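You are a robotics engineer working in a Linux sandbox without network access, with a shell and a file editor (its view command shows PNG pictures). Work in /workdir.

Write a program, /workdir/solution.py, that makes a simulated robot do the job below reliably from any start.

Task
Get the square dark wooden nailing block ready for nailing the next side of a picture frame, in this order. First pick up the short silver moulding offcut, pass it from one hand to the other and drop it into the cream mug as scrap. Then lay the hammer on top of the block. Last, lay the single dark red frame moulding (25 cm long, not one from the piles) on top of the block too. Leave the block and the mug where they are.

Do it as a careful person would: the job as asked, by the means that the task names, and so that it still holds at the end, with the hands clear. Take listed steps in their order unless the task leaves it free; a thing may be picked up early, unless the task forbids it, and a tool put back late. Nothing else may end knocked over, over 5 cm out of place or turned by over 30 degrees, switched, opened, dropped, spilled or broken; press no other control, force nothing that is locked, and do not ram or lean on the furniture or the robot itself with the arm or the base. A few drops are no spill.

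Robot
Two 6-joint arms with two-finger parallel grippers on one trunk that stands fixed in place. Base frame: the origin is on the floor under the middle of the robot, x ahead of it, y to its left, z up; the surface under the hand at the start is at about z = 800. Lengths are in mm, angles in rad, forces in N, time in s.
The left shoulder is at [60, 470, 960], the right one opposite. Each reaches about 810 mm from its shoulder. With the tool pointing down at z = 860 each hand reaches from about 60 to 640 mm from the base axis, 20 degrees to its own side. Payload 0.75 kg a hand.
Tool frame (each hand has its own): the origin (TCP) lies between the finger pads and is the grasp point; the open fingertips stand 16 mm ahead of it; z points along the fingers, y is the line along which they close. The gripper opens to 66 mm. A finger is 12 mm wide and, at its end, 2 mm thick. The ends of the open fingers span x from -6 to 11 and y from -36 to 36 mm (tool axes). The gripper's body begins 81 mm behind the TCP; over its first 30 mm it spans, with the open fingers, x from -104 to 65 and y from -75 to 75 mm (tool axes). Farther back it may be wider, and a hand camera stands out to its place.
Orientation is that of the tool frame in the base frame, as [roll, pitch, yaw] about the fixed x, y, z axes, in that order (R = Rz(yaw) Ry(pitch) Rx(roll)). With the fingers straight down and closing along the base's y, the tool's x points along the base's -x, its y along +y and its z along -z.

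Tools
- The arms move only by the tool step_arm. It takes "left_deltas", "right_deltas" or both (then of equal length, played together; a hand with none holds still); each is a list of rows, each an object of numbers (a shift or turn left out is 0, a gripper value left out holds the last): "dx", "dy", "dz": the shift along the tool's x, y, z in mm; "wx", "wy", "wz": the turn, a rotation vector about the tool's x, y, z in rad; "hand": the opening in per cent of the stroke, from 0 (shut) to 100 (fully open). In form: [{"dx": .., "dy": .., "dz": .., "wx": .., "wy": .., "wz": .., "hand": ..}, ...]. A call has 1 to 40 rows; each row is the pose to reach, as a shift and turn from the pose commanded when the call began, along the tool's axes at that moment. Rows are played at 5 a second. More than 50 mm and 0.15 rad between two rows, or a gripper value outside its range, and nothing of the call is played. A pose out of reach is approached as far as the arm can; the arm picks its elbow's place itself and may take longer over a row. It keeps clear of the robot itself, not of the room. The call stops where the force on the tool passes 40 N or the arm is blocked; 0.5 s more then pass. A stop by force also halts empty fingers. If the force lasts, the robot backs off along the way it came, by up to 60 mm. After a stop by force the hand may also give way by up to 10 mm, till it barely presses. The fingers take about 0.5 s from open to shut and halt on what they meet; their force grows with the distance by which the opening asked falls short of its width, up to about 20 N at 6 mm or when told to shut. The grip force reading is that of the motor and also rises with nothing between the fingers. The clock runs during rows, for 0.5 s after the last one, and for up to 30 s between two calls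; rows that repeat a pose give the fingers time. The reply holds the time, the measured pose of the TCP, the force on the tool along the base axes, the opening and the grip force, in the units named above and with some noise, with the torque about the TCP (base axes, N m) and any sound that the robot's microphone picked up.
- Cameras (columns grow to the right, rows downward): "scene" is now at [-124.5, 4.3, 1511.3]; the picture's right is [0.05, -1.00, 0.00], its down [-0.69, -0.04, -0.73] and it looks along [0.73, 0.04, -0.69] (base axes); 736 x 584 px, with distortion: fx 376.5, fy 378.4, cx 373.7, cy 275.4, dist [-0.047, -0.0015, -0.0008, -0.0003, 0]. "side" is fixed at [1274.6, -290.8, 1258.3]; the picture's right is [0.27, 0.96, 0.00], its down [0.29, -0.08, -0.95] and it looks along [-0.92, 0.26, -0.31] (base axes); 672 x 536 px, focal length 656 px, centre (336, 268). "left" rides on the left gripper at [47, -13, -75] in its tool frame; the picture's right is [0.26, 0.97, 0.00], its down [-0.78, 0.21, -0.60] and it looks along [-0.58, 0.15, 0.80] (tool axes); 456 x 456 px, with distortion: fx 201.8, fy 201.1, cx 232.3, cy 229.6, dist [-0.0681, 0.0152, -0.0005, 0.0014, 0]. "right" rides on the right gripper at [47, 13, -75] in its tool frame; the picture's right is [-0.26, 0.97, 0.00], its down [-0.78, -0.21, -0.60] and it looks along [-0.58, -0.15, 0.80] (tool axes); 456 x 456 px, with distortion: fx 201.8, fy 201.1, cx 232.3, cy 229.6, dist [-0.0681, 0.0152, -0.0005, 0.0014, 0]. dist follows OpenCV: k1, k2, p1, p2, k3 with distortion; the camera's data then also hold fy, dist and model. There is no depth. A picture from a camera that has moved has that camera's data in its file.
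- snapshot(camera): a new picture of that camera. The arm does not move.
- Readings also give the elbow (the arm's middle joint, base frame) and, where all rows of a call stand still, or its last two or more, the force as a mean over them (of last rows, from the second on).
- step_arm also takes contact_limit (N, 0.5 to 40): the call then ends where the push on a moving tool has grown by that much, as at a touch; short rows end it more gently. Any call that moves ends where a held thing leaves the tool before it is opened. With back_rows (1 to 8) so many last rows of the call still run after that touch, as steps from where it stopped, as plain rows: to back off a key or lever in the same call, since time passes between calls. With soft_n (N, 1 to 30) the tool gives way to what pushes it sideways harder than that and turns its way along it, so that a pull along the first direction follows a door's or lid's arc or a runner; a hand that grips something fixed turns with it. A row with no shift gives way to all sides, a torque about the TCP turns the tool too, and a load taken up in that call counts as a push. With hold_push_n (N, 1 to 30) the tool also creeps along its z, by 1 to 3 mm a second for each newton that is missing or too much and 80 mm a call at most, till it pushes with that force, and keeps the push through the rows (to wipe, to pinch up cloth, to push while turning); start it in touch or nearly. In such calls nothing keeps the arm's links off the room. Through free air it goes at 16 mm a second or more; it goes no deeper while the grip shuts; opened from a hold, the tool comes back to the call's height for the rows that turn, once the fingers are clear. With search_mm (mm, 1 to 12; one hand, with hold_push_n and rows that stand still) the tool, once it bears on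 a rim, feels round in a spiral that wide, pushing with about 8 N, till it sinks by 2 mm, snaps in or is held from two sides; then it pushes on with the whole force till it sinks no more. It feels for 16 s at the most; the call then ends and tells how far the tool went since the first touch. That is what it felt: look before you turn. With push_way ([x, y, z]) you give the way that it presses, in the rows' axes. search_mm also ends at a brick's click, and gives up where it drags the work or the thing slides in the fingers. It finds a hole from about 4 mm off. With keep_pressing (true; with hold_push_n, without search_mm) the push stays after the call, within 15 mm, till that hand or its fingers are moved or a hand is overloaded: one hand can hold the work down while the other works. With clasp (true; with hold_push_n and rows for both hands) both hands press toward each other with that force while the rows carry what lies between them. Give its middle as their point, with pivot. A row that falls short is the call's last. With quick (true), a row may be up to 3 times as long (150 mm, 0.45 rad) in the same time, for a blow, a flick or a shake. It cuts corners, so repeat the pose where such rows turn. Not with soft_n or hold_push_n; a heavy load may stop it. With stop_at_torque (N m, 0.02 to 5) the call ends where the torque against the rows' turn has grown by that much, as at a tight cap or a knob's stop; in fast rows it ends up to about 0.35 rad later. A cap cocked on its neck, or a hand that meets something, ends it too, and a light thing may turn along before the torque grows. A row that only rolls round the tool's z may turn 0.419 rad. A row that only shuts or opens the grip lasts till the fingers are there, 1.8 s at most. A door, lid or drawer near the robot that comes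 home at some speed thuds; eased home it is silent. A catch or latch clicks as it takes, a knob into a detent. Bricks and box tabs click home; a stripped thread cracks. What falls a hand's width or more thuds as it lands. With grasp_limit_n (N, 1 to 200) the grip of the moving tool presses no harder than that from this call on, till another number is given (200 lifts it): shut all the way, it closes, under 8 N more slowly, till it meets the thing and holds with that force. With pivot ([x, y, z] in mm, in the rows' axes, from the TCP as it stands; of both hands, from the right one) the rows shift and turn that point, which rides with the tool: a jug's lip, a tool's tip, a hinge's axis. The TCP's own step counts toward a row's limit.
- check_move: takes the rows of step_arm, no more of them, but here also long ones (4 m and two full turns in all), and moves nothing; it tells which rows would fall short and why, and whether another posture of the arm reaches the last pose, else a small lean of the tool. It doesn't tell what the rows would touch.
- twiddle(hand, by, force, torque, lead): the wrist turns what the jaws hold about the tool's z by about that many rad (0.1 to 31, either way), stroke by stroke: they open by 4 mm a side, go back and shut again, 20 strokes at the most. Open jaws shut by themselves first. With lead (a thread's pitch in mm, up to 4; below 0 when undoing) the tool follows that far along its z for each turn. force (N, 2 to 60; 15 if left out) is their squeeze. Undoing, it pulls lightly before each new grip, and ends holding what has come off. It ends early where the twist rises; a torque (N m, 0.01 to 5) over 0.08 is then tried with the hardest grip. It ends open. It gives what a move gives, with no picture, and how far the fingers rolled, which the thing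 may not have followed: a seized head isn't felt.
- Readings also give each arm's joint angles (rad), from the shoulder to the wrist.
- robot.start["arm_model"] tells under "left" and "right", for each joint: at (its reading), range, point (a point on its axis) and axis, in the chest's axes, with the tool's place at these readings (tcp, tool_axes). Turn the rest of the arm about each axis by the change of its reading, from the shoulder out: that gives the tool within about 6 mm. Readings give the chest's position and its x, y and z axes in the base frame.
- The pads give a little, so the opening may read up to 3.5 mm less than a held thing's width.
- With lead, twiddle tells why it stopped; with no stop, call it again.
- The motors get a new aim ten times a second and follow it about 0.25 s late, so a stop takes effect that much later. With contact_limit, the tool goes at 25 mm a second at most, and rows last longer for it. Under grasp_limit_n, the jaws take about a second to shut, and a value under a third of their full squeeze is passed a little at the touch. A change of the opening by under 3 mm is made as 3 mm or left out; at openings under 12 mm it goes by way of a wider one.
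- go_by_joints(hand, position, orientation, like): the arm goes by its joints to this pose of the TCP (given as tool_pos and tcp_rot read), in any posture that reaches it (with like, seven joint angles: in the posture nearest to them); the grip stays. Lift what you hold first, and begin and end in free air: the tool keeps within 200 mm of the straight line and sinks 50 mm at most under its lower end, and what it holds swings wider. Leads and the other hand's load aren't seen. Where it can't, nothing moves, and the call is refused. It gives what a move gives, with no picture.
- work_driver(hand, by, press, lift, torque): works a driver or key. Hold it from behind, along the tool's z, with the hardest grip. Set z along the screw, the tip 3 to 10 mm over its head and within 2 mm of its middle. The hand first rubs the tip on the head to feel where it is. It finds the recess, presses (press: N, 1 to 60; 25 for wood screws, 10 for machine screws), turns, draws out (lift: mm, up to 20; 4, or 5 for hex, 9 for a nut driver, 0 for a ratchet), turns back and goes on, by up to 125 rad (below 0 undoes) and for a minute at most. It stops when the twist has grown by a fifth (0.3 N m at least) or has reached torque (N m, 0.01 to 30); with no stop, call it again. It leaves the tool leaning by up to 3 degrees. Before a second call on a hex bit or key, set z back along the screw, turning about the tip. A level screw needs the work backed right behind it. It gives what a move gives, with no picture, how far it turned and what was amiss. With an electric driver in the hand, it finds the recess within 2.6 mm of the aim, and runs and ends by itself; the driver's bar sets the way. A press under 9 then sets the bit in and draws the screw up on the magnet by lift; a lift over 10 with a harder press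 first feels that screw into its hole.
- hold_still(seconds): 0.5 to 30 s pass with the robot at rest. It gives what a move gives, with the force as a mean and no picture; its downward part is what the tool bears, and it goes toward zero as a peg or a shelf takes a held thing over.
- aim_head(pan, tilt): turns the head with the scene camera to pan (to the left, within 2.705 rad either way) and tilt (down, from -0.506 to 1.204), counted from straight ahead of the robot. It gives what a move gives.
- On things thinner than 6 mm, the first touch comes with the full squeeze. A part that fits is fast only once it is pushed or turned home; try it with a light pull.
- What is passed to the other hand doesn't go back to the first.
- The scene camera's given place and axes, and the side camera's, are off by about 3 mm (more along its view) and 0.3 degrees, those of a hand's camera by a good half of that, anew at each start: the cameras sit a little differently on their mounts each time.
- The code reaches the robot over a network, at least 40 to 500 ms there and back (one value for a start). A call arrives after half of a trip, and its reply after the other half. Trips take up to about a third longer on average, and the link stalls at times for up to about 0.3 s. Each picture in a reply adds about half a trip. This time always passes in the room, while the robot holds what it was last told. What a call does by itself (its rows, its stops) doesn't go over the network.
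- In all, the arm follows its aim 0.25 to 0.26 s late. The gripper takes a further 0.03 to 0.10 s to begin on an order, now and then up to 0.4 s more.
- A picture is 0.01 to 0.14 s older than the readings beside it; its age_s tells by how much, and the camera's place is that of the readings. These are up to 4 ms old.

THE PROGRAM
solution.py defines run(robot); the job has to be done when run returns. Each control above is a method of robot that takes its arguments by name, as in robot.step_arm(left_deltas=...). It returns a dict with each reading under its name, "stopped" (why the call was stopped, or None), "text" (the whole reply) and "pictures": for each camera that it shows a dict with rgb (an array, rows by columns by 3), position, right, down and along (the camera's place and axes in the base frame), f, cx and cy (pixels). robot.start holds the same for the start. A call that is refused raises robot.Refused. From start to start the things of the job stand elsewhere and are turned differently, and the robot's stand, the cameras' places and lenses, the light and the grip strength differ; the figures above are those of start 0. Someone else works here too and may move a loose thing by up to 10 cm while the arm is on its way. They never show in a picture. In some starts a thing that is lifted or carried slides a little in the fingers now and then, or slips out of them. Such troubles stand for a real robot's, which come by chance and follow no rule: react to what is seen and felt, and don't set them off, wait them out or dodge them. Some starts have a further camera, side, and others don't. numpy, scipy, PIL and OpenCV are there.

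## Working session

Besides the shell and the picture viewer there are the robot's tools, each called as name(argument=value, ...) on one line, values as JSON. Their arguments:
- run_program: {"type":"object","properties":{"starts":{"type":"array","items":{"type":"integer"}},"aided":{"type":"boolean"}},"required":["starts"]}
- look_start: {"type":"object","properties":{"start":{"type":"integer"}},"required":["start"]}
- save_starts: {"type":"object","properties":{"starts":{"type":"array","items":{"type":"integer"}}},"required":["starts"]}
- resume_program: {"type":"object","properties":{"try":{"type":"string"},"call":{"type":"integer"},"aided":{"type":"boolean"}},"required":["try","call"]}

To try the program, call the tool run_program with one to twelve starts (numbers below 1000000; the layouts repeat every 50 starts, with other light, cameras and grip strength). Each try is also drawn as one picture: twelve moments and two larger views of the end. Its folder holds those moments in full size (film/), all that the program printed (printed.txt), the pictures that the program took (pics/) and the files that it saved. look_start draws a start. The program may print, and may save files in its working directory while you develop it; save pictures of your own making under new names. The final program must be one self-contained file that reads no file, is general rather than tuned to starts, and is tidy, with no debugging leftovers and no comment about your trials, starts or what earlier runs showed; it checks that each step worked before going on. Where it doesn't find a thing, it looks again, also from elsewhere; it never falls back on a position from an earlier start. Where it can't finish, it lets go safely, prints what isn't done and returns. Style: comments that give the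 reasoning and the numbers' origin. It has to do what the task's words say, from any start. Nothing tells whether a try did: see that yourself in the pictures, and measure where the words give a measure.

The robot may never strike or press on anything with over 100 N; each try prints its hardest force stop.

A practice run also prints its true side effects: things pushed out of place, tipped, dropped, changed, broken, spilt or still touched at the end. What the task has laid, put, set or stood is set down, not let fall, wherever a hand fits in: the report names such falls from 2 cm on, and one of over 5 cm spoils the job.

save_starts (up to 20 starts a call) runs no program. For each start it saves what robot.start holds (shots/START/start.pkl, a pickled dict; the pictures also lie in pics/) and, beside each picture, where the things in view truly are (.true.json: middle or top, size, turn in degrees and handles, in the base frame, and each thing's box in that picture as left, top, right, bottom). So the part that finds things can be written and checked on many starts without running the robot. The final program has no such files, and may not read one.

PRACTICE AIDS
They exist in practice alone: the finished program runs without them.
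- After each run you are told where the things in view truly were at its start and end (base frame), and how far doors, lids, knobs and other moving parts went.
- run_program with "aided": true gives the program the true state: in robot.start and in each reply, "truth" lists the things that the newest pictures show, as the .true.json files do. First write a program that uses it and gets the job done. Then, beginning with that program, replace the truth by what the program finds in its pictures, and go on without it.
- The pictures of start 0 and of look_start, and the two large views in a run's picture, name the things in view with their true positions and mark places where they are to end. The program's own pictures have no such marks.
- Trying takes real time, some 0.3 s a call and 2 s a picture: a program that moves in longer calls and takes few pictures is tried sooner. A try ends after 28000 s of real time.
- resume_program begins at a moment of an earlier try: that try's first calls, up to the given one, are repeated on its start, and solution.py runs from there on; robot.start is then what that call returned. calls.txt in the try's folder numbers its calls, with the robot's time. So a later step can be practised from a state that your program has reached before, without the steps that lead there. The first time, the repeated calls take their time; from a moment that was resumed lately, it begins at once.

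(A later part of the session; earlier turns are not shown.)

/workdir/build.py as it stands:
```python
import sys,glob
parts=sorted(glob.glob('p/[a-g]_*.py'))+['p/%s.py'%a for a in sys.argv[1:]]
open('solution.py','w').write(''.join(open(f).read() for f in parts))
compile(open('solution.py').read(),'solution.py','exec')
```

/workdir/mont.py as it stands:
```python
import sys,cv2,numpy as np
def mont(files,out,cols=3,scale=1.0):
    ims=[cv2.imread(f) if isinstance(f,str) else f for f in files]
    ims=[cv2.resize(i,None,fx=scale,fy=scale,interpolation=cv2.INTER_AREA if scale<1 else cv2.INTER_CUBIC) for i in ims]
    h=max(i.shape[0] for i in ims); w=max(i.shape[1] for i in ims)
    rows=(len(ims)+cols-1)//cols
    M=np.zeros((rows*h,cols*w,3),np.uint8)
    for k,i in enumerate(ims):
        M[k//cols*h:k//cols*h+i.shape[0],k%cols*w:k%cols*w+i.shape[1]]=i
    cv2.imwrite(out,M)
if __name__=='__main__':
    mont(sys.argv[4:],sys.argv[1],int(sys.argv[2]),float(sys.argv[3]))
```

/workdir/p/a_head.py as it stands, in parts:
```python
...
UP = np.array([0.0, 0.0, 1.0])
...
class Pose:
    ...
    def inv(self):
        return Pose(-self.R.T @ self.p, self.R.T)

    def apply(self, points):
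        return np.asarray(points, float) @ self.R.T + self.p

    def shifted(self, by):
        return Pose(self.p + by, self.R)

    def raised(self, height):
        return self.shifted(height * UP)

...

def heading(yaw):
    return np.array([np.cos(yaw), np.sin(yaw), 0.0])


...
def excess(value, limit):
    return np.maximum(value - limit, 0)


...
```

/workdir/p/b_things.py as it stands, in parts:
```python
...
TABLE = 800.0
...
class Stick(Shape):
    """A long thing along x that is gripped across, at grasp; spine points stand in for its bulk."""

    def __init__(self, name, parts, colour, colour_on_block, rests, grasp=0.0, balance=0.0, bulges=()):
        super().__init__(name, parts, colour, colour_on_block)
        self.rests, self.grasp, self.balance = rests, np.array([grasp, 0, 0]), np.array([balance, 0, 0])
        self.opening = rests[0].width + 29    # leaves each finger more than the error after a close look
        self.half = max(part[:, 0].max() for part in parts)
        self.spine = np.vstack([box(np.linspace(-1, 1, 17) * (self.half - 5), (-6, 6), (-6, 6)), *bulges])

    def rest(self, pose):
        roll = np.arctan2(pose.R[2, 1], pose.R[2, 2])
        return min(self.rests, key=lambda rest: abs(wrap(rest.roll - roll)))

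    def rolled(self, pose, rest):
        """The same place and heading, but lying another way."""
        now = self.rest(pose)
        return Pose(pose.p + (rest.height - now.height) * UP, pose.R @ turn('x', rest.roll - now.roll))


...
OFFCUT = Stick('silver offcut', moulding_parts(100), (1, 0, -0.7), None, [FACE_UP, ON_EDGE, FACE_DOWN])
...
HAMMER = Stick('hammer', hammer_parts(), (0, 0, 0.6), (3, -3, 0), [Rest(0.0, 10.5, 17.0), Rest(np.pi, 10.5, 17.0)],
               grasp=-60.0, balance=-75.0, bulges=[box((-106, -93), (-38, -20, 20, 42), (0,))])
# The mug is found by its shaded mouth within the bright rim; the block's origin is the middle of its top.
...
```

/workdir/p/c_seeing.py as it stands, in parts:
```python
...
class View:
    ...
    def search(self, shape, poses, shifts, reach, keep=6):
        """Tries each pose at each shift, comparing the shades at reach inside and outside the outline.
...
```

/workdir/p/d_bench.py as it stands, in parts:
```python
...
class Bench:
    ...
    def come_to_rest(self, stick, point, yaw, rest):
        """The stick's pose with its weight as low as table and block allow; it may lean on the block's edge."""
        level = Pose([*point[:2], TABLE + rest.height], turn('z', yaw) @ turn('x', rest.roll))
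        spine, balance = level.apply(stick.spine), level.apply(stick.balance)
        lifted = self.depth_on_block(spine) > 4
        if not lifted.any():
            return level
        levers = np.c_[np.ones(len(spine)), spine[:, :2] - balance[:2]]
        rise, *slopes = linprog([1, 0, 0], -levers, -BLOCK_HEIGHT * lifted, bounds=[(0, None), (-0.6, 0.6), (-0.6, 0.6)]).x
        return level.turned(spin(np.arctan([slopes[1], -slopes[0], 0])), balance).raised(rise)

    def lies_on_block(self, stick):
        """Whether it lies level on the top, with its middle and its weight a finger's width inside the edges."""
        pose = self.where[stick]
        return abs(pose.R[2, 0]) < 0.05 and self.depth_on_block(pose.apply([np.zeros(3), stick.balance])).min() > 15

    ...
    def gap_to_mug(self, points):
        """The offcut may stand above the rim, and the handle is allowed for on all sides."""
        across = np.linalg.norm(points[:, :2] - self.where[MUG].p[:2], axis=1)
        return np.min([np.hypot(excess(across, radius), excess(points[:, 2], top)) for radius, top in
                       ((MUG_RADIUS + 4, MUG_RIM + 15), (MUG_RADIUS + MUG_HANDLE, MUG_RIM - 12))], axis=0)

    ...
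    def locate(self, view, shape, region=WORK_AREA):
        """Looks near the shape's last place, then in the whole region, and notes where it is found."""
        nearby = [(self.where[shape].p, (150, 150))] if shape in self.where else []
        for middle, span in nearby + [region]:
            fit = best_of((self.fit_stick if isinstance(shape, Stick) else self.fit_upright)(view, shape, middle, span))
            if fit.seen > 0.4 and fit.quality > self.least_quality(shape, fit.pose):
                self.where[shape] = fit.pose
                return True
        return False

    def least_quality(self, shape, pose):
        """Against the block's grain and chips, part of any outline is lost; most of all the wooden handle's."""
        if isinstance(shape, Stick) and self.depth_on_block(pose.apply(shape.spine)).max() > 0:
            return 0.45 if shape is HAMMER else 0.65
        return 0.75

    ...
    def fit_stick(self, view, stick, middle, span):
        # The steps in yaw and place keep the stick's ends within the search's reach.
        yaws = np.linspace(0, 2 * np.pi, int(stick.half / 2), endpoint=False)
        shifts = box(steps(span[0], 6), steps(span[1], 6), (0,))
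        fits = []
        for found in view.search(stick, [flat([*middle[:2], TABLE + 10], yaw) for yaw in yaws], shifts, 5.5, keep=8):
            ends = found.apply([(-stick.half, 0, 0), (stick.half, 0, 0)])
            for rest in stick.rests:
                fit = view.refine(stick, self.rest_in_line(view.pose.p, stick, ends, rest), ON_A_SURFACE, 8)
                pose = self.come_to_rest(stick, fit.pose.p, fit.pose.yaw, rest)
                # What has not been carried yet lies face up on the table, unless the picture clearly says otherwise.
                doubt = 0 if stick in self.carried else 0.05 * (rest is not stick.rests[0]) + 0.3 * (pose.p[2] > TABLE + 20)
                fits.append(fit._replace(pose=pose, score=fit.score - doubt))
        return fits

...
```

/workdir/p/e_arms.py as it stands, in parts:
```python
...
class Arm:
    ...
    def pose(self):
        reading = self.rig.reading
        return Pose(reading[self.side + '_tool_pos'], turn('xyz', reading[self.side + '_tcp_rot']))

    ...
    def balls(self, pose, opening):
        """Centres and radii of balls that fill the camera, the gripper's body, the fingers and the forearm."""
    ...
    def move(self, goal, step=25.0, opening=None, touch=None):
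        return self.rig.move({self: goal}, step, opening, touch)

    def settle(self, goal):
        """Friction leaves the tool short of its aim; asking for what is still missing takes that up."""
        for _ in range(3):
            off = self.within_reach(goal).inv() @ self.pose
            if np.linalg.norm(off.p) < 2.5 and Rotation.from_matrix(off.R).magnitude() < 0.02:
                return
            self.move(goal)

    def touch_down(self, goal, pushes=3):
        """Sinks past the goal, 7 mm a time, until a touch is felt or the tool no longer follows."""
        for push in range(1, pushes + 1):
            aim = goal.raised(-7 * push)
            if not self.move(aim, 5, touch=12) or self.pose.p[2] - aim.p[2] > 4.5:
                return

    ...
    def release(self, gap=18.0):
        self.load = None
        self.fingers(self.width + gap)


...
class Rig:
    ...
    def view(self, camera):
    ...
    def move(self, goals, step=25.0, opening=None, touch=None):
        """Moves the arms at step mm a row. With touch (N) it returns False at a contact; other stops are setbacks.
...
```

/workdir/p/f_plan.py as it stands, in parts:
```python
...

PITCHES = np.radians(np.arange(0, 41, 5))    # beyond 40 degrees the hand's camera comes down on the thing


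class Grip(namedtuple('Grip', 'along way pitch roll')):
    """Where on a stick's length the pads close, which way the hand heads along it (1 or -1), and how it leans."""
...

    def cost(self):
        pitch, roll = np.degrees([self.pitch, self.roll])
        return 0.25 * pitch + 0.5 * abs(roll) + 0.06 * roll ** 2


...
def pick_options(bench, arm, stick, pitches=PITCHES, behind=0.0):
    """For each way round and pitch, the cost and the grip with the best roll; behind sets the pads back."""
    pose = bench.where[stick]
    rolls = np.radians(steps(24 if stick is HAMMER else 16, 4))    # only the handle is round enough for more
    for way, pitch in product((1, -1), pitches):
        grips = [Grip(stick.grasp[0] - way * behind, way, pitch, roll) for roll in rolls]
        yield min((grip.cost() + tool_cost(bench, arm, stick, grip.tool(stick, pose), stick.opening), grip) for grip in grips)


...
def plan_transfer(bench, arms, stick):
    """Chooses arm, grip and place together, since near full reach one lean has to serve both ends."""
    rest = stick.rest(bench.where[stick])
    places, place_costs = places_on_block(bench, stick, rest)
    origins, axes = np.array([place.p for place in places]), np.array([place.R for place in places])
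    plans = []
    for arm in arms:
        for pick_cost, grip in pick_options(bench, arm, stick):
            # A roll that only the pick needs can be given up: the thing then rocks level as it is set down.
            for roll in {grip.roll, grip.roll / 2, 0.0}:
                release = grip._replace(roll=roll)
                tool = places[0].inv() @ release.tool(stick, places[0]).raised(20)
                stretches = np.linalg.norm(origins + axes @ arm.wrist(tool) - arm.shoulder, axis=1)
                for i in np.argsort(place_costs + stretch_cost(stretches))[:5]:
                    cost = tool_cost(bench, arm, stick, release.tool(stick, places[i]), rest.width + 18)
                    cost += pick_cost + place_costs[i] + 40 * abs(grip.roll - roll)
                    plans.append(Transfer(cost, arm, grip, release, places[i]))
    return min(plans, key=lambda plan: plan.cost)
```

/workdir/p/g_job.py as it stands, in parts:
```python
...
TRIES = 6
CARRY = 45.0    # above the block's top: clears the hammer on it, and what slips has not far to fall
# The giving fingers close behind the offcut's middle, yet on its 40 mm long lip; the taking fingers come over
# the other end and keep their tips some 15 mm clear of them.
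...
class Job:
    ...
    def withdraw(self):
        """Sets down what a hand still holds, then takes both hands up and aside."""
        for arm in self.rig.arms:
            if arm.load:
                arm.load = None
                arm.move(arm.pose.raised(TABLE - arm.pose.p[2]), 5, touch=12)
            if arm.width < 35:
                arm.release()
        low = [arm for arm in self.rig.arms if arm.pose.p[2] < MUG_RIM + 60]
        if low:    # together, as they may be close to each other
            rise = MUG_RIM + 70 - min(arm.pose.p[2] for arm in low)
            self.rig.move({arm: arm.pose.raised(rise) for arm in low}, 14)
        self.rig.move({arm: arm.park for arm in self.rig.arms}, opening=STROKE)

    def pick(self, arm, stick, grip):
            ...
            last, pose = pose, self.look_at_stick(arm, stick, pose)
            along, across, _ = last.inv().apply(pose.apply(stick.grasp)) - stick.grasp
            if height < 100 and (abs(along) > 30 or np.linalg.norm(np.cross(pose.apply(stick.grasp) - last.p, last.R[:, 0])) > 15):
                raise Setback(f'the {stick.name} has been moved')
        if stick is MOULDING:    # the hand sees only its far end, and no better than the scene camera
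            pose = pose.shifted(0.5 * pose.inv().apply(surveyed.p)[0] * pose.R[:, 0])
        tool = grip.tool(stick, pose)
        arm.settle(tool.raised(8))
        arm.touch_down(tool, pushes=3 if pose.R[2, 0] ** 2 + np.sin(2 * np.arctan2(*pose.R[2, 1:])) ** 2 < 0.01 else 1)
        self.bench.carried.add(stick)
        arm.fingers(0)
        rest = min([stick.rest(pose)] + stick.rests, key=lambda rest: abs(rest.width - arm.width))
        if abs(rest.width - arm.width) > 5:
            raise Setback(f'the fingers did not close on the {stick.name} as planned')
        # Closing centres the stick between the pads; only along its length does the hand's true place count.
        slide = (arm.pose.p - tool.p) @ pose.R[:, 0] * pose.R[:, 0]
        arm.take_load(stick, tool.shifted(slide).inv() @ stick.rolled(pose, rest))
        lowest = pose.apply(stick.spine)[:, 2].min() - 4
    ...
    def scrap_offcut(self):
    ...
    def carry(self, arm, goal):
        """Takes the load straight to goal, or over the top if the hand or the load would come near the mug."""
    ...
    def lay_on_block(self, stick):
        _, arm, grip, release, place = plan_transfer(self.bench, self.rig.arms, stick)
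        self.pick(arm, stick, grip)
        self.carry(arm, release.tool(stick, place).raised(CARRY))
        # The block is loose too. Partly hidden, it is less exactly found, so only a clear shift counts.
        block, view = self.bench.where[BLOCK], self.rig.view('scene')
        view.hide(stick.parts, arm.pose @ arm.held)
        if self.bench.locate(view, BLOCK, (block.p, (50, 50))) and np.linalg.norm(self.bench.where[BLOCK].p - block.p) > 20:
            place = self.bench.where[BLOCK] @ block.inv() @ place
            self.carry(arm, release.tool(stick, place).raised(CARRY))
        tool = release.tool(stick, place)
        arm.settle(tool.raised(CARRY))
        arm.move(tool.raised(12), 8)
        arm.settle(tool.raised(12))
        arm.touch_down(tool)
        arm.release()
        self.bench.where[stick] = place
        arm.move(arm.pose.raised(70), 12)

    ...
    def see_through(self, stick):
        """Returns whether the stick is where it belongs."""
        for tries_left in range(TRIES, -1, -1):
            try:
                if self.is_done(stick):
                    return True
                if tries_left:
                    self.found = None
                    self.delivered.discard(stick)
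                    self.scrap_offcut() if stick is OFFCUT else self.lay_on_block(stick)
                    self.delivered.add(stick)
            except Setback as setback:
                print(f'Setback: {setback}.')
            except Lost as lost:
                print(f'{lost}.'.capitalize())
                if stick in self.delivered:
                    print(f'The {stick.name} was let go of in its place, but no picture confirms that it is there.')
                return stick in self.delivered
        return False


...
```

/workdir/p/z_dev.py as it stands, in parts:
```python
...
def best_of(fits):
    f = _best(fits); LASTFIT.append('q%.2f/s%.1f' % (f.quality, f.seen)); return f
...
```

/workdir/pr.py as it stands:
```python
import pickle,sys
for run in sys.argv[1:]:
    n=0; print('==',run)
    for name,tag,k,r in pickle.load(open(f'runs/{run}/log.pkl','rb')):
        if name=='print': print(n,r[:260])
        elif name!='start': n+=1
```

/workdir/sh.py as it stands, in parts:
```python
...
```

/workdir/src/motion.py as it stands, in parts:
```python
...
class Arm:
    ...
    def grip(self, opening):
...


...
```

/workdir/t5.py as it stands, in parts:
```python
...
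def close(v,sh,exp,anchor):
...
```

```bash
cd /workdir && cat u1.py; cat tr.py; python sh.py 007_start0 4 0.8 53 55 57 63 65 94 100 102
```

```text
from nlib import *
from tr import truth
for s in range(40):
    j=fakejob(); t=truth(s); b=j.bench
    for sh in KEY: b.where[sh]=truepose(sh,t)
    t0=time.process_time(); c,g=min(pick_options(b,j.rig.arms[0],OFFCUT,PITCHES,13)); line='%2d off %3.0f w%2d p%2.0f r%3.0f'%(s,c,g.way,*np.degrees(g[2:]))
    del b.where[OFFCUT]
    for st in (HAMMER,MOULDING):
        p=plan_transfer(b,j.rig.arms,st); q=b.where[BLOCK].inv()@p.place; arm=p.arm
        arm.held=p.grip.tool(st,b.where[st]).inv()@b.where[st]; arm.load=st
        def gap(tool):
            centres, radii = arm.balls(tool, 20); spine = (tool @ arm.held).apply(st.spine)
            return min((b.gap_to_mug(centres) - radii).min(), b.gap_to_mug(spine).min() - 9)
        G=[gap(x) for x in arm.path(p.grip.tool(st,b.where[st]).raised(75),p.release.tool(st,p.place).raised(45),20)]
        line+=' | %s %3.0f w%2d p%2.0f r%3.0f/%3.0f at %3.0f %3.0f %4.0f gap %3.0f %3.0f'%(arm.side[0],p.cost,p.grip.way,*np.degrees([p.grip.pitch,p.grip.roll,p.release.roll]),*q.p[:2],np.degrees(q.yaw),G[0],min(G))
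        b.where[st]=p.place
    print(line,'%.1fs'%(time.process_time()-t0),flush=True)
import json,glob
def truth(s):
    th={}
    for f in glob.glob(f'shots/{s}/pics/*.true.json'):
        for t in json.load(open(f))['things']: th[t['name'][:6]+('T' if 'top' in t else '')]=t
    return th
```

View /workdir/v/m.png

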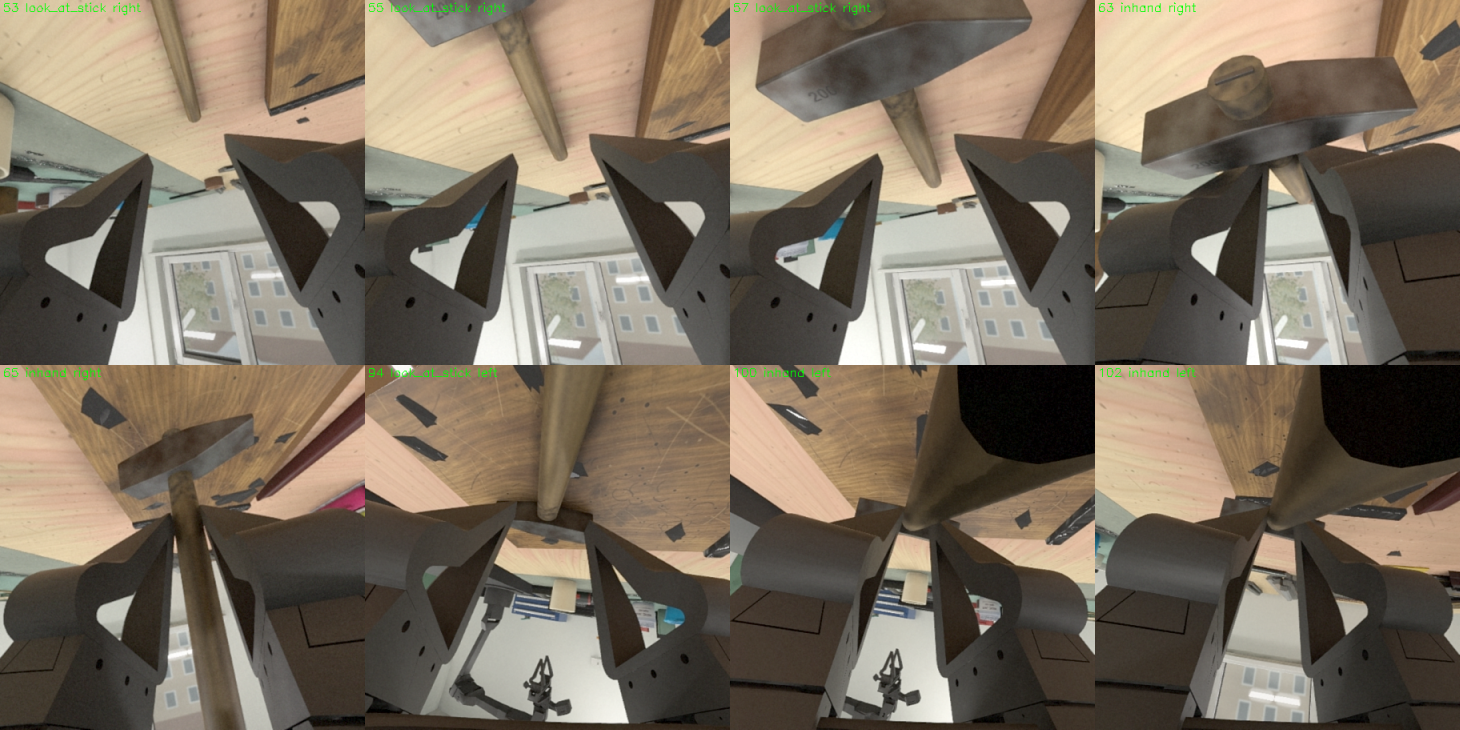

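```bash
cd /workdir && python u1.py; for s in 10 4; do python pr.py 006_start$s 2>&1| tail -22 | cut -c1-200; done
```

```text
 0 off   1 w-1 p 0 r  0 | r  30 w 1 p35 r  0/  0 at   5 -30   15 gap 127 127 | l  16 w 1 p 0 r  0/  0 at -35  45    5 gap 451 328 1.4s
 1 off   1 w 1 p 0 r  0 | r  28 w 1 p20 r  0/  0 at   5 -25   15 gap 146 144 | l  23 w-1 p 0 r  0/  0 at -35  45 -175 gap 462 277 1.0s
 2 off   2 w 1 p 0 r  0 | r  25 w 1 p25 r  0/  0 at   5 -25   15 gap 110 110 | l  21 w 1 p 0 r  0/  0 at -35  45    5 gap 529 353 1.4s
 3 off   0 w-1 p 0 r  0 | r  59 w 1 p 0 r 20/ 20 at   5 -45    5 gap  95  79 | l  18 w 1 p 5 r  0/  0 at -35  45  -10 gap 291 184 1.3s
 4 off   1 w-1 p 0 r  0 | r  22 w-1 p35 r  0/  0 at -20 -45 -175 gap  30  -9 | l  22 w 1 p20 r  0/  0 at -30  45   15 gap 377 161 1.2s
 5 off   0 w-1 p 0 r  0 | r  27 w 1 p30 r  0/  0 at   5 -30   15 gap  82  73 | l  24 w-1 p15 r  0/  0 at -35  45 -175 gap 406 250 1.0s
 6 off   3 w 1 p 0 r  0 | r  43 w-1 p40 r  0/  0 at -55 -65 -160 gap  75  21 | l  23 w-1 p20 r  0/  0 at -30  45 -165 gap 536 304 1.0s
 7 off   2 w-1 p 0 r  0 | r  48 w-1 p40 r  0/  0 at -70 -65 -160 gap  84  14 | l  18 w-1 p 0 r  0/  0 at -30  45 -165 gap 417 249 1.0s
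 8 off   2 w 1 p 0 r  0 | r  29 w 1 p35 r  0/  0 at  30 -25   15 gap 140 140 | l  21 w 1 p 0 r  0/  0 at -35  45    5 gap 393 246 1.1s
 9 off   0 w 1 p 0 r  0 | r  28 w 1 p30 r  0/  0 at  10 -25   15 gap 149 127 | l  21 w 1 p 0 r  0/  0 at -35  45    5 gap 391 211 1.2s
10 off   1 w-1 p 0 r  0 | r  21 w-1 p35 r  0/  0 at -20 -45 -175 gap  92  42 | l  24 w-1 p20 r  0/  0 at -30  45 -165 gap 462 283 1.1s
11 off   2 w 1 p 0 r  0 | r  22 w 1 p 5 r  0/  0 at   5 -45    5 gap 137 137 | l  21 w-1 p15 r  0/  0 at -35  45  170 gap 592 328 1.3s
12 off   3 w 1 p 0 r  0 | r  43 w-1 p40 r  0/  0 at -55 -65 -160 gap 115  43 | l  23 w 1 p20 r  0/  0 at -30  45   15 gap 459 259 1.4s
13 off   1 w-1 p 0 r  0 | r  21 w 1 p15 r  0/  0 at   5 -25   15 gap 109 109 | l  27 w-1 p15 r  0/  0 at -35  45 -175 gap 511 278 1.0s
14 off   2 w-1 p 0 r  0 | r  27 w-1 p40 r  0/  0 at -20 -55 -165 gap  66  22 | l  18 w-1 p 0 r  0/  0 at -30  45 -165 gap 356 203 1.1s
15 off   1 w-1 p 0 r  0 | r 108 w-1 p40 r-20/  0 at -70 -65 -160 gap 120 120 | l  17 w 1 p 0 r  0/  0 at -30  45   15 gap 519 373 1.1s
16 off   3 w 1 p 0 r  0 | r  29 w-1 p40 r  0/  0 at -20 -55 -165 gap  27  10 | l  16 w-1 p 0 r  0/  0 at -30  45 -165 gap 409 148 1.4s
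17 off   3 w-1 p 0 r  0 | l  30 w-1 p40 r -8/ -8 at -20 -25  165 gap 143 143 | l  23 w 1 p 0 r  0/  0 at -35  50   -5 gap 564 359 1.0s
18 off   3 w-1 p 0 r  0 | r  43 w-1 p40 r  0/  0 at -55 -65 -160 gap  88   6 | l  23 w-1 p20 r  0/  0 at -30  45 -165 gap 460 254 1.4s
19 off   1 w 1 p 0 r  0 | r  26 w 1 p25 r  0/  0 at  45 -30   10 gap  97  75 | l  22 w-1 p15 r  0/  0 at -35  45  175 gap 326 196 1.2s
20 off   2 w-1 p 0 r  0 | r  20 w-1 p35 r  0/  0 at -20 -45 -175 gap  48  41 | l  22 w 1 p20 r  0/  0 at -30  45   15 gap 436 256 1.4s
21 off   2 w 1 p 0 r  0 | r  28 w 1 p25 r  0/  0 at   5 -25   15 gap  56  43 | l  22 w 1 p 0 r  0/  0 at -35  45    5 gap 273 201 1.2s
22 off   2 w 1 p 0 r  0 | r  28 w 1 p25 r  0/  0 at   5 -25   15 gap 103  89 | l  23 w 1 p 5 r -4/ -4 at -35  45    5 gap 291 202 1.3s
23 off   3 w-1 p 0 r  0 | r  43 w-1 p40 r  0/  0 at -55 -65 -160 gap  34  16 | l  23 w-1 p20 r  0/  0 at -30  45 -165 gap 496 299 1.3s
24 off   2 w-1 p 0 r  0 | r  29 w 1 p40 r  0/  0 at   5 -25   15 gap 153 153 | l  26 w 1 p15 r  0/  0 at -35  45    5 gap 455 321 1.1s
25 off   0 w 1 p 0 r  0 | r  27 w 1 p25 r  0/  0 at   5 -25   15 gap  65  59 | l  21 w 1 p 0 r  0/  0 at -35  45    5 gap 375 195 1.2s
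26 off   1 w 1 p 0 r  0 | r  25 w 1 p25 r  0/  0 at  45 -25   15 gap 154 137 | l  25 w 1 p20 r  0/  0 at -35  45   -0 gap 400 198 1.3s
27 off   0 w 1 p 0 r  0 | r  31 w 1 p20 r -4/ -2 at   5 -30   15 gap  24  24 | l  19 w 1 p 0 r  0/  0 at -35  45    5 gap 503 254 1.3s
28 off   2 w 1 p 0 r  0 | r  35 w 1 p35 r  0/  0 at   5 -30   15 gap 105  34 | l  16 w-1 p 0 r  0/  0 at -35  45 -175 gap 250 148 1.3s
29 off   0 w-1 p 0 r  0 | r  30 w-1 p40 r  0/  0 at -20 -55 -165 gap 164  77 | l  19 w 1 p 0 r  0/  0 at -30  45   15 gap 410 205 1.1s
30 off   1 w-1 p 0 r  0 | r  29 w-1 p40 r  0/  0 at -20 -55 -165 gap 129  98 | l  33 w 1 p25 r  0/  0 at -30  45   15 gap 287 284 1.2s
31 off   1 w-1 p 0 r  0 | r  25 w 1 p25 r  0/  0 at   5 -25   15 gap  76  62 | l  22 w 1 p 5 r  0/  0 at -35  45    5 gap 367 169 1.1s
32 off   1 w-1 p 0 r  0 | r  49 w-1 p40 r  0/  0 at -70 -65 -160 gap 133   5 | l  15 w 1 p 0 r  0/  0 at -30  45   15 gap 307 192 1.4s
33 off   2 w-1 p 0 r  0 | r  20 w-1 p35 r  0/  0 at -20 -45 -175 gap  75  75 | l  21 w 1 p20 r  0/  0 at -30  45   15 gap 492 258 1.3s
34 off   2 w-1 p 0 r  0 | r  34 w-1 p40 r  0/  0 at -20 -55 -165 gap  24  24 | l  19 w-1 p 0 r  0/  0 at -30  45 -165 gap 419 254 1.1s
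35 off   0 w 1 p 0 r  0 | r  29 w-1 p40 r  0/  0 at -20 -55 -165 gap 153 153 | l  18 w 1 p 0 r  0/  0 at -30  45   15 gap 540 389 1.1s
36 off   2 w-1 p 0 r  0 | r  29 w 1 p35 r  0/  0 at   5 -25   15 gap  50  29 | l  25 w-1 p15 r  0/  0 at -35  45 -175 gap 382 168 1.4s
37 off   2 w-1 p 0 r  0 | r  73 w 1 p35 r -4/  0 at   5 -30   15 gap  34   4 | l  16 w-1 p 0 r  0/  0 at -35  45 -175 gap 365 200 1.3s
38 off   3 w 1 p 0 r  0 | r  25 w 1 p25 r  0/  0 at   5 -25   15 gap  83  83 | l  31 w-1 p30 r  0/  0 at -35  45 -175 gap 499 312 1.2s
39 off   3 w 1 p 0 r  0 | r  23 w 1 p 5 r  0/  0 at   5 -45    5 gap  56  39 | l  21 w 1 p15 r  0/  0 at -35  45  -10 gap 355 176 1.1s
== 006_start10
15 silver [258.0, 286.0, 872.0] yaw 119.0 tilt 1 z [862.0, 882.0] [255.46527262 283.00636246 871.29039447]
20 silver [302.0, 27.0, 895.0] yaw 88.0 tilt 53 z [850.0, 941.0] [306.40890532  29.99232053 893.47295684]
32 silver [301.0, 37.0, 894.0] yaw 90.0 tilt 47 z [851.0, 936.0] [305.24816582  34.65687928 890.49421594]
38 silver [367.0, -392.0, 962.0] yaw 108.0 tilt 86 z [911.0, 1012.0] [ 373.86228158 -392.74194003  964.05104703] [ 373.62537091 -391.65091649  800.        ]
45 hammer 16 (1, 40, 0, array([-15., -45.]), -170)
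57 hammer [596.0, -336.0, 846.0] yaw -113.0 tilt 1 z [834.0, 859.0] [ 593.66623019 -335.697648    847.67675906]
62 hammer [508.0, -45.0, 882.0] yaw -170.0 tilt 1 z [869.0, 895.0] [506.16445702 -42.83290709 884.69006373]
65 hammer [510.0, -47.0, 841.0] yaw -170.0 tilt 0 z [830.0, 851.0]
68 hammer [510.0, -47.0, 841.0] yaw -170.0 tilt 0 z [830.0, 851.0] [507. -45. 830.] -170.0
71 moulding 22 (1, 15, 0, array([-20.,  58.]), 180)
83 twenty [442.0, 276.0, 870.0] yaw 89.0 tilt 2 z [860.0, 881.0] [443.34417958 275.40444205 871.30629465]
89 twenty [503.0, 62.0, 880.0] yaw -178.0 tilt 4 z [869.0, 892.0] [501.34617683  58.46223471 880.40354625]
93 twenty [506.0, 61.0, 839.0] yaw -178.0 tilt 2 z [830.0, 849.0]
96 twenty [505.0, 61.0, 839.0] yaw -178.0 tilt 0 z [830.0, 848.0] [502.  58. 830.] 180.0
== 006_start4
15 silver [302.0, 206.0, 868.0] yaw 117.0 tilt 1 z [858.0, 878.0] [300.17521891 206.04754647 867.91390104]
18 silver [306.0, 30.0, 895.0] yaw 90.0 tilt 51 z [851.0, 940.0] [306.87129458  31.30478527 893.55584066]
33 silver [306.0, 29.0, 891.0] yaw 91.0 tilt 50 z [846.0, 935.0] [306.03968051  31.6551239  890.24356815]
39 silver [394.0, -255.0, 966.0] yaw 164.0 tilt 88 z [916.0, 1017.0] [ 397.99109482 -252.3157436   964.81133889] [ 397.66840428 -251.99710621  800.        ]
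46 hammer 16 (1, 40, 0, array([-15., -45.]), -170)
59 hammer [549.0, -355.0, 864.0] yaw -89.0 tilt 1 z [851.0, 876.0] [ 543.36452947 -354.7288977   863.69487559]
65 hammer [511.0, -57.0, 877.0] yaw -169.0 tilt 7 z [853.0, 900.0] [505.76139494 -44.78696144 881.21825023]
69 hammer [514.0, -59.0, 841.0] yaw -169.0 tilt 1 z [830.0, 853.0]
72 hammer [514.0, -58.0, 840.0] yaw -169.0 tilt 0 z [830.0, 851.0] [507. -45. 830.] -170.0
75 moulding 22 (0, 15, 0, array([-20.,  58.]), 0)
87 twenty [487.0, 274.0, 868.0] yaw -47.0 tilt 1 z [857.0, 879.0] [485.3217504  274.22392742 868.86995527]
93 twenty [502.0, 61.0, 877.0] yaw 1.0 tilt 2 z [866.0, 888.0] [499.87854522  58.44630006 878.00870954]
97 twenty [506.0, 61.0, 839.0] yaw 1.0 tilt 0 z [830.0, 848.0]
100 twenty [506.0, 61.0, 839.0] yaw 1.0 tilt 0 z [830.0, 848.0] [502.  59. 830.] 0.0
```

```bash
cd /workdir
python - <<'E'
import re
def sub(f,a,b):
    s=open(f).read(); assert s.count(a)==1,(f,a,s.count(a)); open(f,'w').write(s.replace(a,b))
sub('p/b_things.py',"grasp=-60.0, balance=-75.0, bulges","balance=-75.0, bulges")
sub('p/b_things.py','''    """A long thing along x that is gripped across, at grasp; spine points stand in for its bulk."""

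    def __init__(self, name, parts, colour, colour_on_block, rests, grasp=0.0, balance=0.0, bulges=()):
        super().__init__(name, parts, colour, colour_on_block)
        self.rests, self.grasp, self.balance = rests, np.array([grasp, 0, 0]), np.array([balance, 0, 0])
''','''    """A long thing along x that is gripped across, near its balance; spine points stand in for its bulk."""

    def __init__(self, name, parts, colour, colour_on_block, rests, balance=0.0, bulges=()):
        super().__init__(name, parts, colour, colour_on_block)
        self.rests, self.balance = rests, np.array([balance, 0, 0])
''')
sub('p/f_plan.py','''        grips = [Grip(stick.grasp[0] - way * behind, way, pitch, roll) for roll in rolls]
''','''        # The more the fingers lean, the farther from the hammer's head they must close.
        along = stick.balance[0] - way * behind + (1 + 15 * pitch) * (stick is HAMMER)
        grips = [Grip(along, way, pitch, roll) for roll in rolls]
''')
sub('p/f_plan.py','''    def cost(self):''','''    def above(self, stick, place):
        """Where the way down onto place begins.

        A pinch is a weak hinge. Where the hammer's head is behind the fingers it can sag until it hangs, and would
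        jam if lowered straight; coming down at a slant from the head's side lays it flat again.
        """
        slant = 45.0 if stick is HAMMER and self.way > 0 else 0.0
        return self.tool(stick, place).shifted(CARRY * UP - slant * place.R[:, 0])

    def cost(self):''')
sub('p/f_plan.py','''come down on the thing
''' if False else "PITCHES = np.radians(np.arange(0, 41, 5))    # beyond 40 degrees the hand's camera comes down on the thing\n",
"PITCHES = np.radians(np.arange(0, 41, 5))    # beyond 40 degrees the hand's camera comes down on the thing\nCARRY = 50.0    # above the block's top: a hanging hammer head clears it, and what slips has not far to fall\n")
sub('p/g_job.py',"CARRY = 45.0    # above the block's top: clears the hammer on it, and what slips has not far to fall\n","")
sub('p/f_plan.py','''                    cost += pick_cost + place_costs[i] + 40 * abs(grip.roll - roll)
''','''                    centres, radii = arm.balls(release.above(stick, places[i]), rest.width)
                    cost += 3 * excess(20, (bench.gap_to_mug(centres) - radii).min())
                    cost += pick_cost + place_costs[i] + 40 * abs(grip.roll - roll)
''')
s=open('p/g_job.py').read().replace('stick.grasp','stick.balance'); open('p/g_job.py','w').write(s)
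s=open('p/z_dev.py').read().replace("'grasp'","'balance'"); open('p/z_dev.py','w').write(s)
sub('p/d_bench.py','''        """Looks near the shape's last place, then in the whole region, and notes where it is found."""
        nearby = [(self.where[shape].p, (150, 150))] if shape in self.where else []
        for middle, span in nearby + [region]:
            fit = best_of((self.fit_stick if isinstance(shape, Stick) else self.fit_upright)(view, shape, middle, span))
            if fit.seen > 0.4 and fit.quality > self.least_quality(shape, fit.pose):
                self.where[shape] = fit.pose
                return True
        return False
''','''        """Notes where the shape is found: near its last place or, if that leaves doubt, in the whole region."""
        fitter = self.fit_stick if isinstance(shape, Stick) else self.fit_upright
        fits = fitter(view, shape, self.where[shape].p, (150, 150)) if shape in self.where else []
        if not fits or best_of(fits).quality < 0.93 or best_of(fits).seen < 0.6:
            fits += fitter(view, shape, *region)
        fit = best_of(fits)
        found = fit.seen > 0.4 and fit.quality > self.least_quality(shape, fit.pose)
        if found:
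            self.where[shape] = fit.pose
        return found
''')
sub('p/d_bench.py','''        fits = []
        for found in view.search(stick, [flat''','''        last_rest = stick.rest(self.where[stick]) if stick in self.where else stick.rests[0]
        fits = []
        for found in view.search(stick, [flat''')
sub('p/d_bench.py','''                # What has not been carried yet lies face up on the table, unless the picture clearly says otherwise.
                doubt = 0 if stick in self.carried else 0.05 * (rest is not stick.rests[0]) + 0.3 * (pose.p[2] > TABLE + 20)
''','''                # Unless the picture clearly says otherwise, it has not rolled over, nor got onto the block by itself.
                doubt = 0.04 * (rest is not last_rest) + 0.3 * (pose.p[2] > TABLE + 20 and stick not in self.carried)
''')
sub('p/g_job.py','''            along, across, _ = last.inv().apply(pose.apply(stick.balance)) - stick.balance
            if height < 100 and (abs(along) > 30 or np.linalg.norm(np.cross(pose.apply(stick.balance) - last.p, last.R[:, 0])) > 15):
''','''            along, *across = last.inv().apply(pose.apply(stick.balance)) - stick.balance
            if height < 100 and (abs(along) > 30 or np.hypot(*across) > 15):
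''')
sub('p/g_job.py','''        arm.touch_down(tool, pushes=3 if pose.R[2, 0] ** 2 + np.sin(2 * np.arctan2(*pose.R[2, 1:])) ** 2 < 0.01 else 1)
''','''        arm.touch_down(tool, pushes=3 if is_level(pose) else 1)    # under what leans, there is nothing to touch
''')
sub('p/a_head.py','''def heading(yaw):''','''def is_level(pose):
    """Whether one of the frame's axes is upright, within 3 degrees."""
    return np.abs(pose.R[2]).max() > np.cos(0.05)


def heading(yaw):''')
sub('p/d_bench.py',"return abs(pose.R[2, 0]) < 0.05 and self","return is_level(pose) and self")
sub('p/g_job.py','''        self.carry(arm, release.tool(stick, place).raised(CARRY))
        # The block''','''        self.carry(arm, release.above(stick, place))
        # The block''')
sub('p/g_job.py','''            self.carry(arm, release.tool(stick, place).raised(CARRY))
        tool = release.tool(stick, place)
        arm.settle(tool.raised(CARRY))
        arm.move(tool.raised(12), 8)
        arm.settle(tool.raised(12))
''','''            self.carry(arm, release.above(stick, place))
        arm.settle(release.above(stick, place))
        tool = release.tool(stick, place)
        arm.move(tool.raised(12), 8)
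''')
sub('p/g_job.py','''                    self.scrap_offcut() if stick is OFFCUT else self.lay_on_block(stick)
''','''                    if stick is OFFCUT:
                        self.scrap_offcut()
                    else:
                        self.lay_on_block(stick)
''')
sub('p/g_job.py','''            if arm.load:
                arm.load = None
''','''            if arm.load:
                self.bench.where[arm.load], arm.load = arm.pose @ arm.held, None
''')
E
sed -i 's/p.release.tool(st,p.place).raised(45)/p.release.above(st,p.place)/' u1.py; python u1.py | cut -c1-3,23-78 | column -c 200; python build.py z_dev
```

```text
bash: column: command not found
```

```bash
cd /workdir && grep -n "def above" p/f_plan.py && grep -n "is_level" p/*.py && python u1.py | cut -c1-3,23-78; python build.py z_dev && wc -l solution.py
```

```text
22:    def above(self, stick, place):
p/a_head.py:82:def is_level(pose):
p/d_bench.py:34:        return is_level(pose) and self.depth_on_block(pose.apply([np.zeros(3), stick.balance])).min() > 15
p/g_job.py:144:        arm.touch_down(tool, pushes=3 if is_level(pose) else 1)    # under what leans, there is nothing to touch
 0 0 | r  30 w 1 p35 r  0/  0 at   5 -25   15 gap 128 128 |
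 1 0 | r  28 w 1 p20 r  0/  0 at   5 -25   15 gap 145 137 |
 2 0 | r  25 w 1 p20 r  0/  0 at   5 -25   15 gap 110 110 |
 3 0 | r  58 w 1 p 0 r 20/ 20 at   5 -45    5 gap  92  62 |
 4 0 | r  22 w-1 p35 r  0/  0 at -20 -45 -175 gap  30  -9 |
 5 0 | r  26 w 1 p30 r  0/  0 at   5 -25   15 gap  77  60 |
 6 0 | r  45 w-1 p40 r  0/  0 at -60 -65 -160 gap  75  19 |
 7 0 | r  55 w-1 p40 r  0/  0 at -70 -65 -155 gap  85  16 |
 8 0 | r  28 w 1 p35 r  0/  0 at  30 -25   15 gap 145 132 |
 9 0 | r  28 w 1 p30 r  0/  0 at  15 -25   15 gap 152 101 |
10 0 | r  21 w-1 p35 r  0/  0 at -20 -45 -175 gap  92  42 |
11 0 | r  21 w 1 p 5 r  0/  0 at   5 -45    5 gap 137 137 |
12 0 | r  44 w-1 p40 r  0/  0 at -60 -65 -160 gap 116  41 |
13 0 | r  20 w 1 p 5 r  0/  0 at   5 -45    5 gap 108 108 |
14 0 | r  28 w-1 p40 r  0/  0 at -25 -55 -165 gap  66  20 |
15 0 | r 122 w-1 p40 r-24/  0 at -70 -65 -155 gap 129 129 |
16 0 | r  31 w-1 p40 r  0/  0 at -25 -55 -165 gap  27  13 |
17 0 | l  30 w-1 p40 r -8/ -8 at -20 -25  165 gap 144 144 |
18 0 | r  45 w-1 p40 r  0/  0 at -60 -65 -160 gap  89   4 |
19 0 | r  25 w 1 p20 r  0/  0 at  15 -35   10 gap  96  48 |
20 0 | r  20 w-1 p35 r  0/  0 at -20 -45 -175 gap  48  41 |
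21 0 | r  27 w 1 p20 r  0/  0 at   5 -25   15 gap  56  30 |
22 0 | r  27 w 1 p20 r  0/  0 at   5 -25   15 gap 103  71 |
23 0 | r  45 w-1 p40 r  0/  0 at -60 -65 -160 gap  34  15 |
24 0 | r  29 w 1 p40 r  0/  0 at   5 -25   15 gap 157 157 |
25 0 | r  26 w 1 p20 r  0/  0 at   5 -25   15 gap  65  45 |
26 0 | r  24 w 1 p20 r  0/  0 at  20 -35   10 gap 151  98 |
27 0 | r  35 w 1 p15 r -4/  0 at   5 -30   15 gap  24  24 |
28 0 | r  35 w 1 p35 r  0/  0 at   5 -25   15 gap 102   9 |
29 0 | r  32 w-1 p40 r  0/  0 at -25 -55 -165 gap 162  75 |
30 0 | r  30 w-1 p40 r  0/  0 at -25 -55 -165 gap 130  96 |
31 0 | r  24 w 1 p20 r  0/  0 at   5 -25   15 gap  76  52 |
32 0 | r  56 w-1 p40 r  0/  0 at -70 -65 -155 gap 133   6 |
33 0 | r  20 w-1 p35 r  0/  0 at -20 -45 -175 gap  75  75 |
34 0 | r  35 w-1 p40 r  0/  0 at -25 -55 -165 gap  24  24 |
35 0 | r  31 w-1 p40 r  0/  0 at -25 -55 -165 gap 152 152 |
36 0 | r  29 w 1 p30 r  0/  0 at   5 -25   15 gap  52   8 |
37 0 | r  81 w 1 p35 r -4/ -2 at   5 -30   15 gap  32  -4 |
38 0 | r  24 w 1 p20 r  0/  0 at   5 -25   15 gap  83  83 |
39 0 | r  22 w 1 p 5 r  0/  0 at   5 -45    5 gap  56  24 |
1173 solution.py
```

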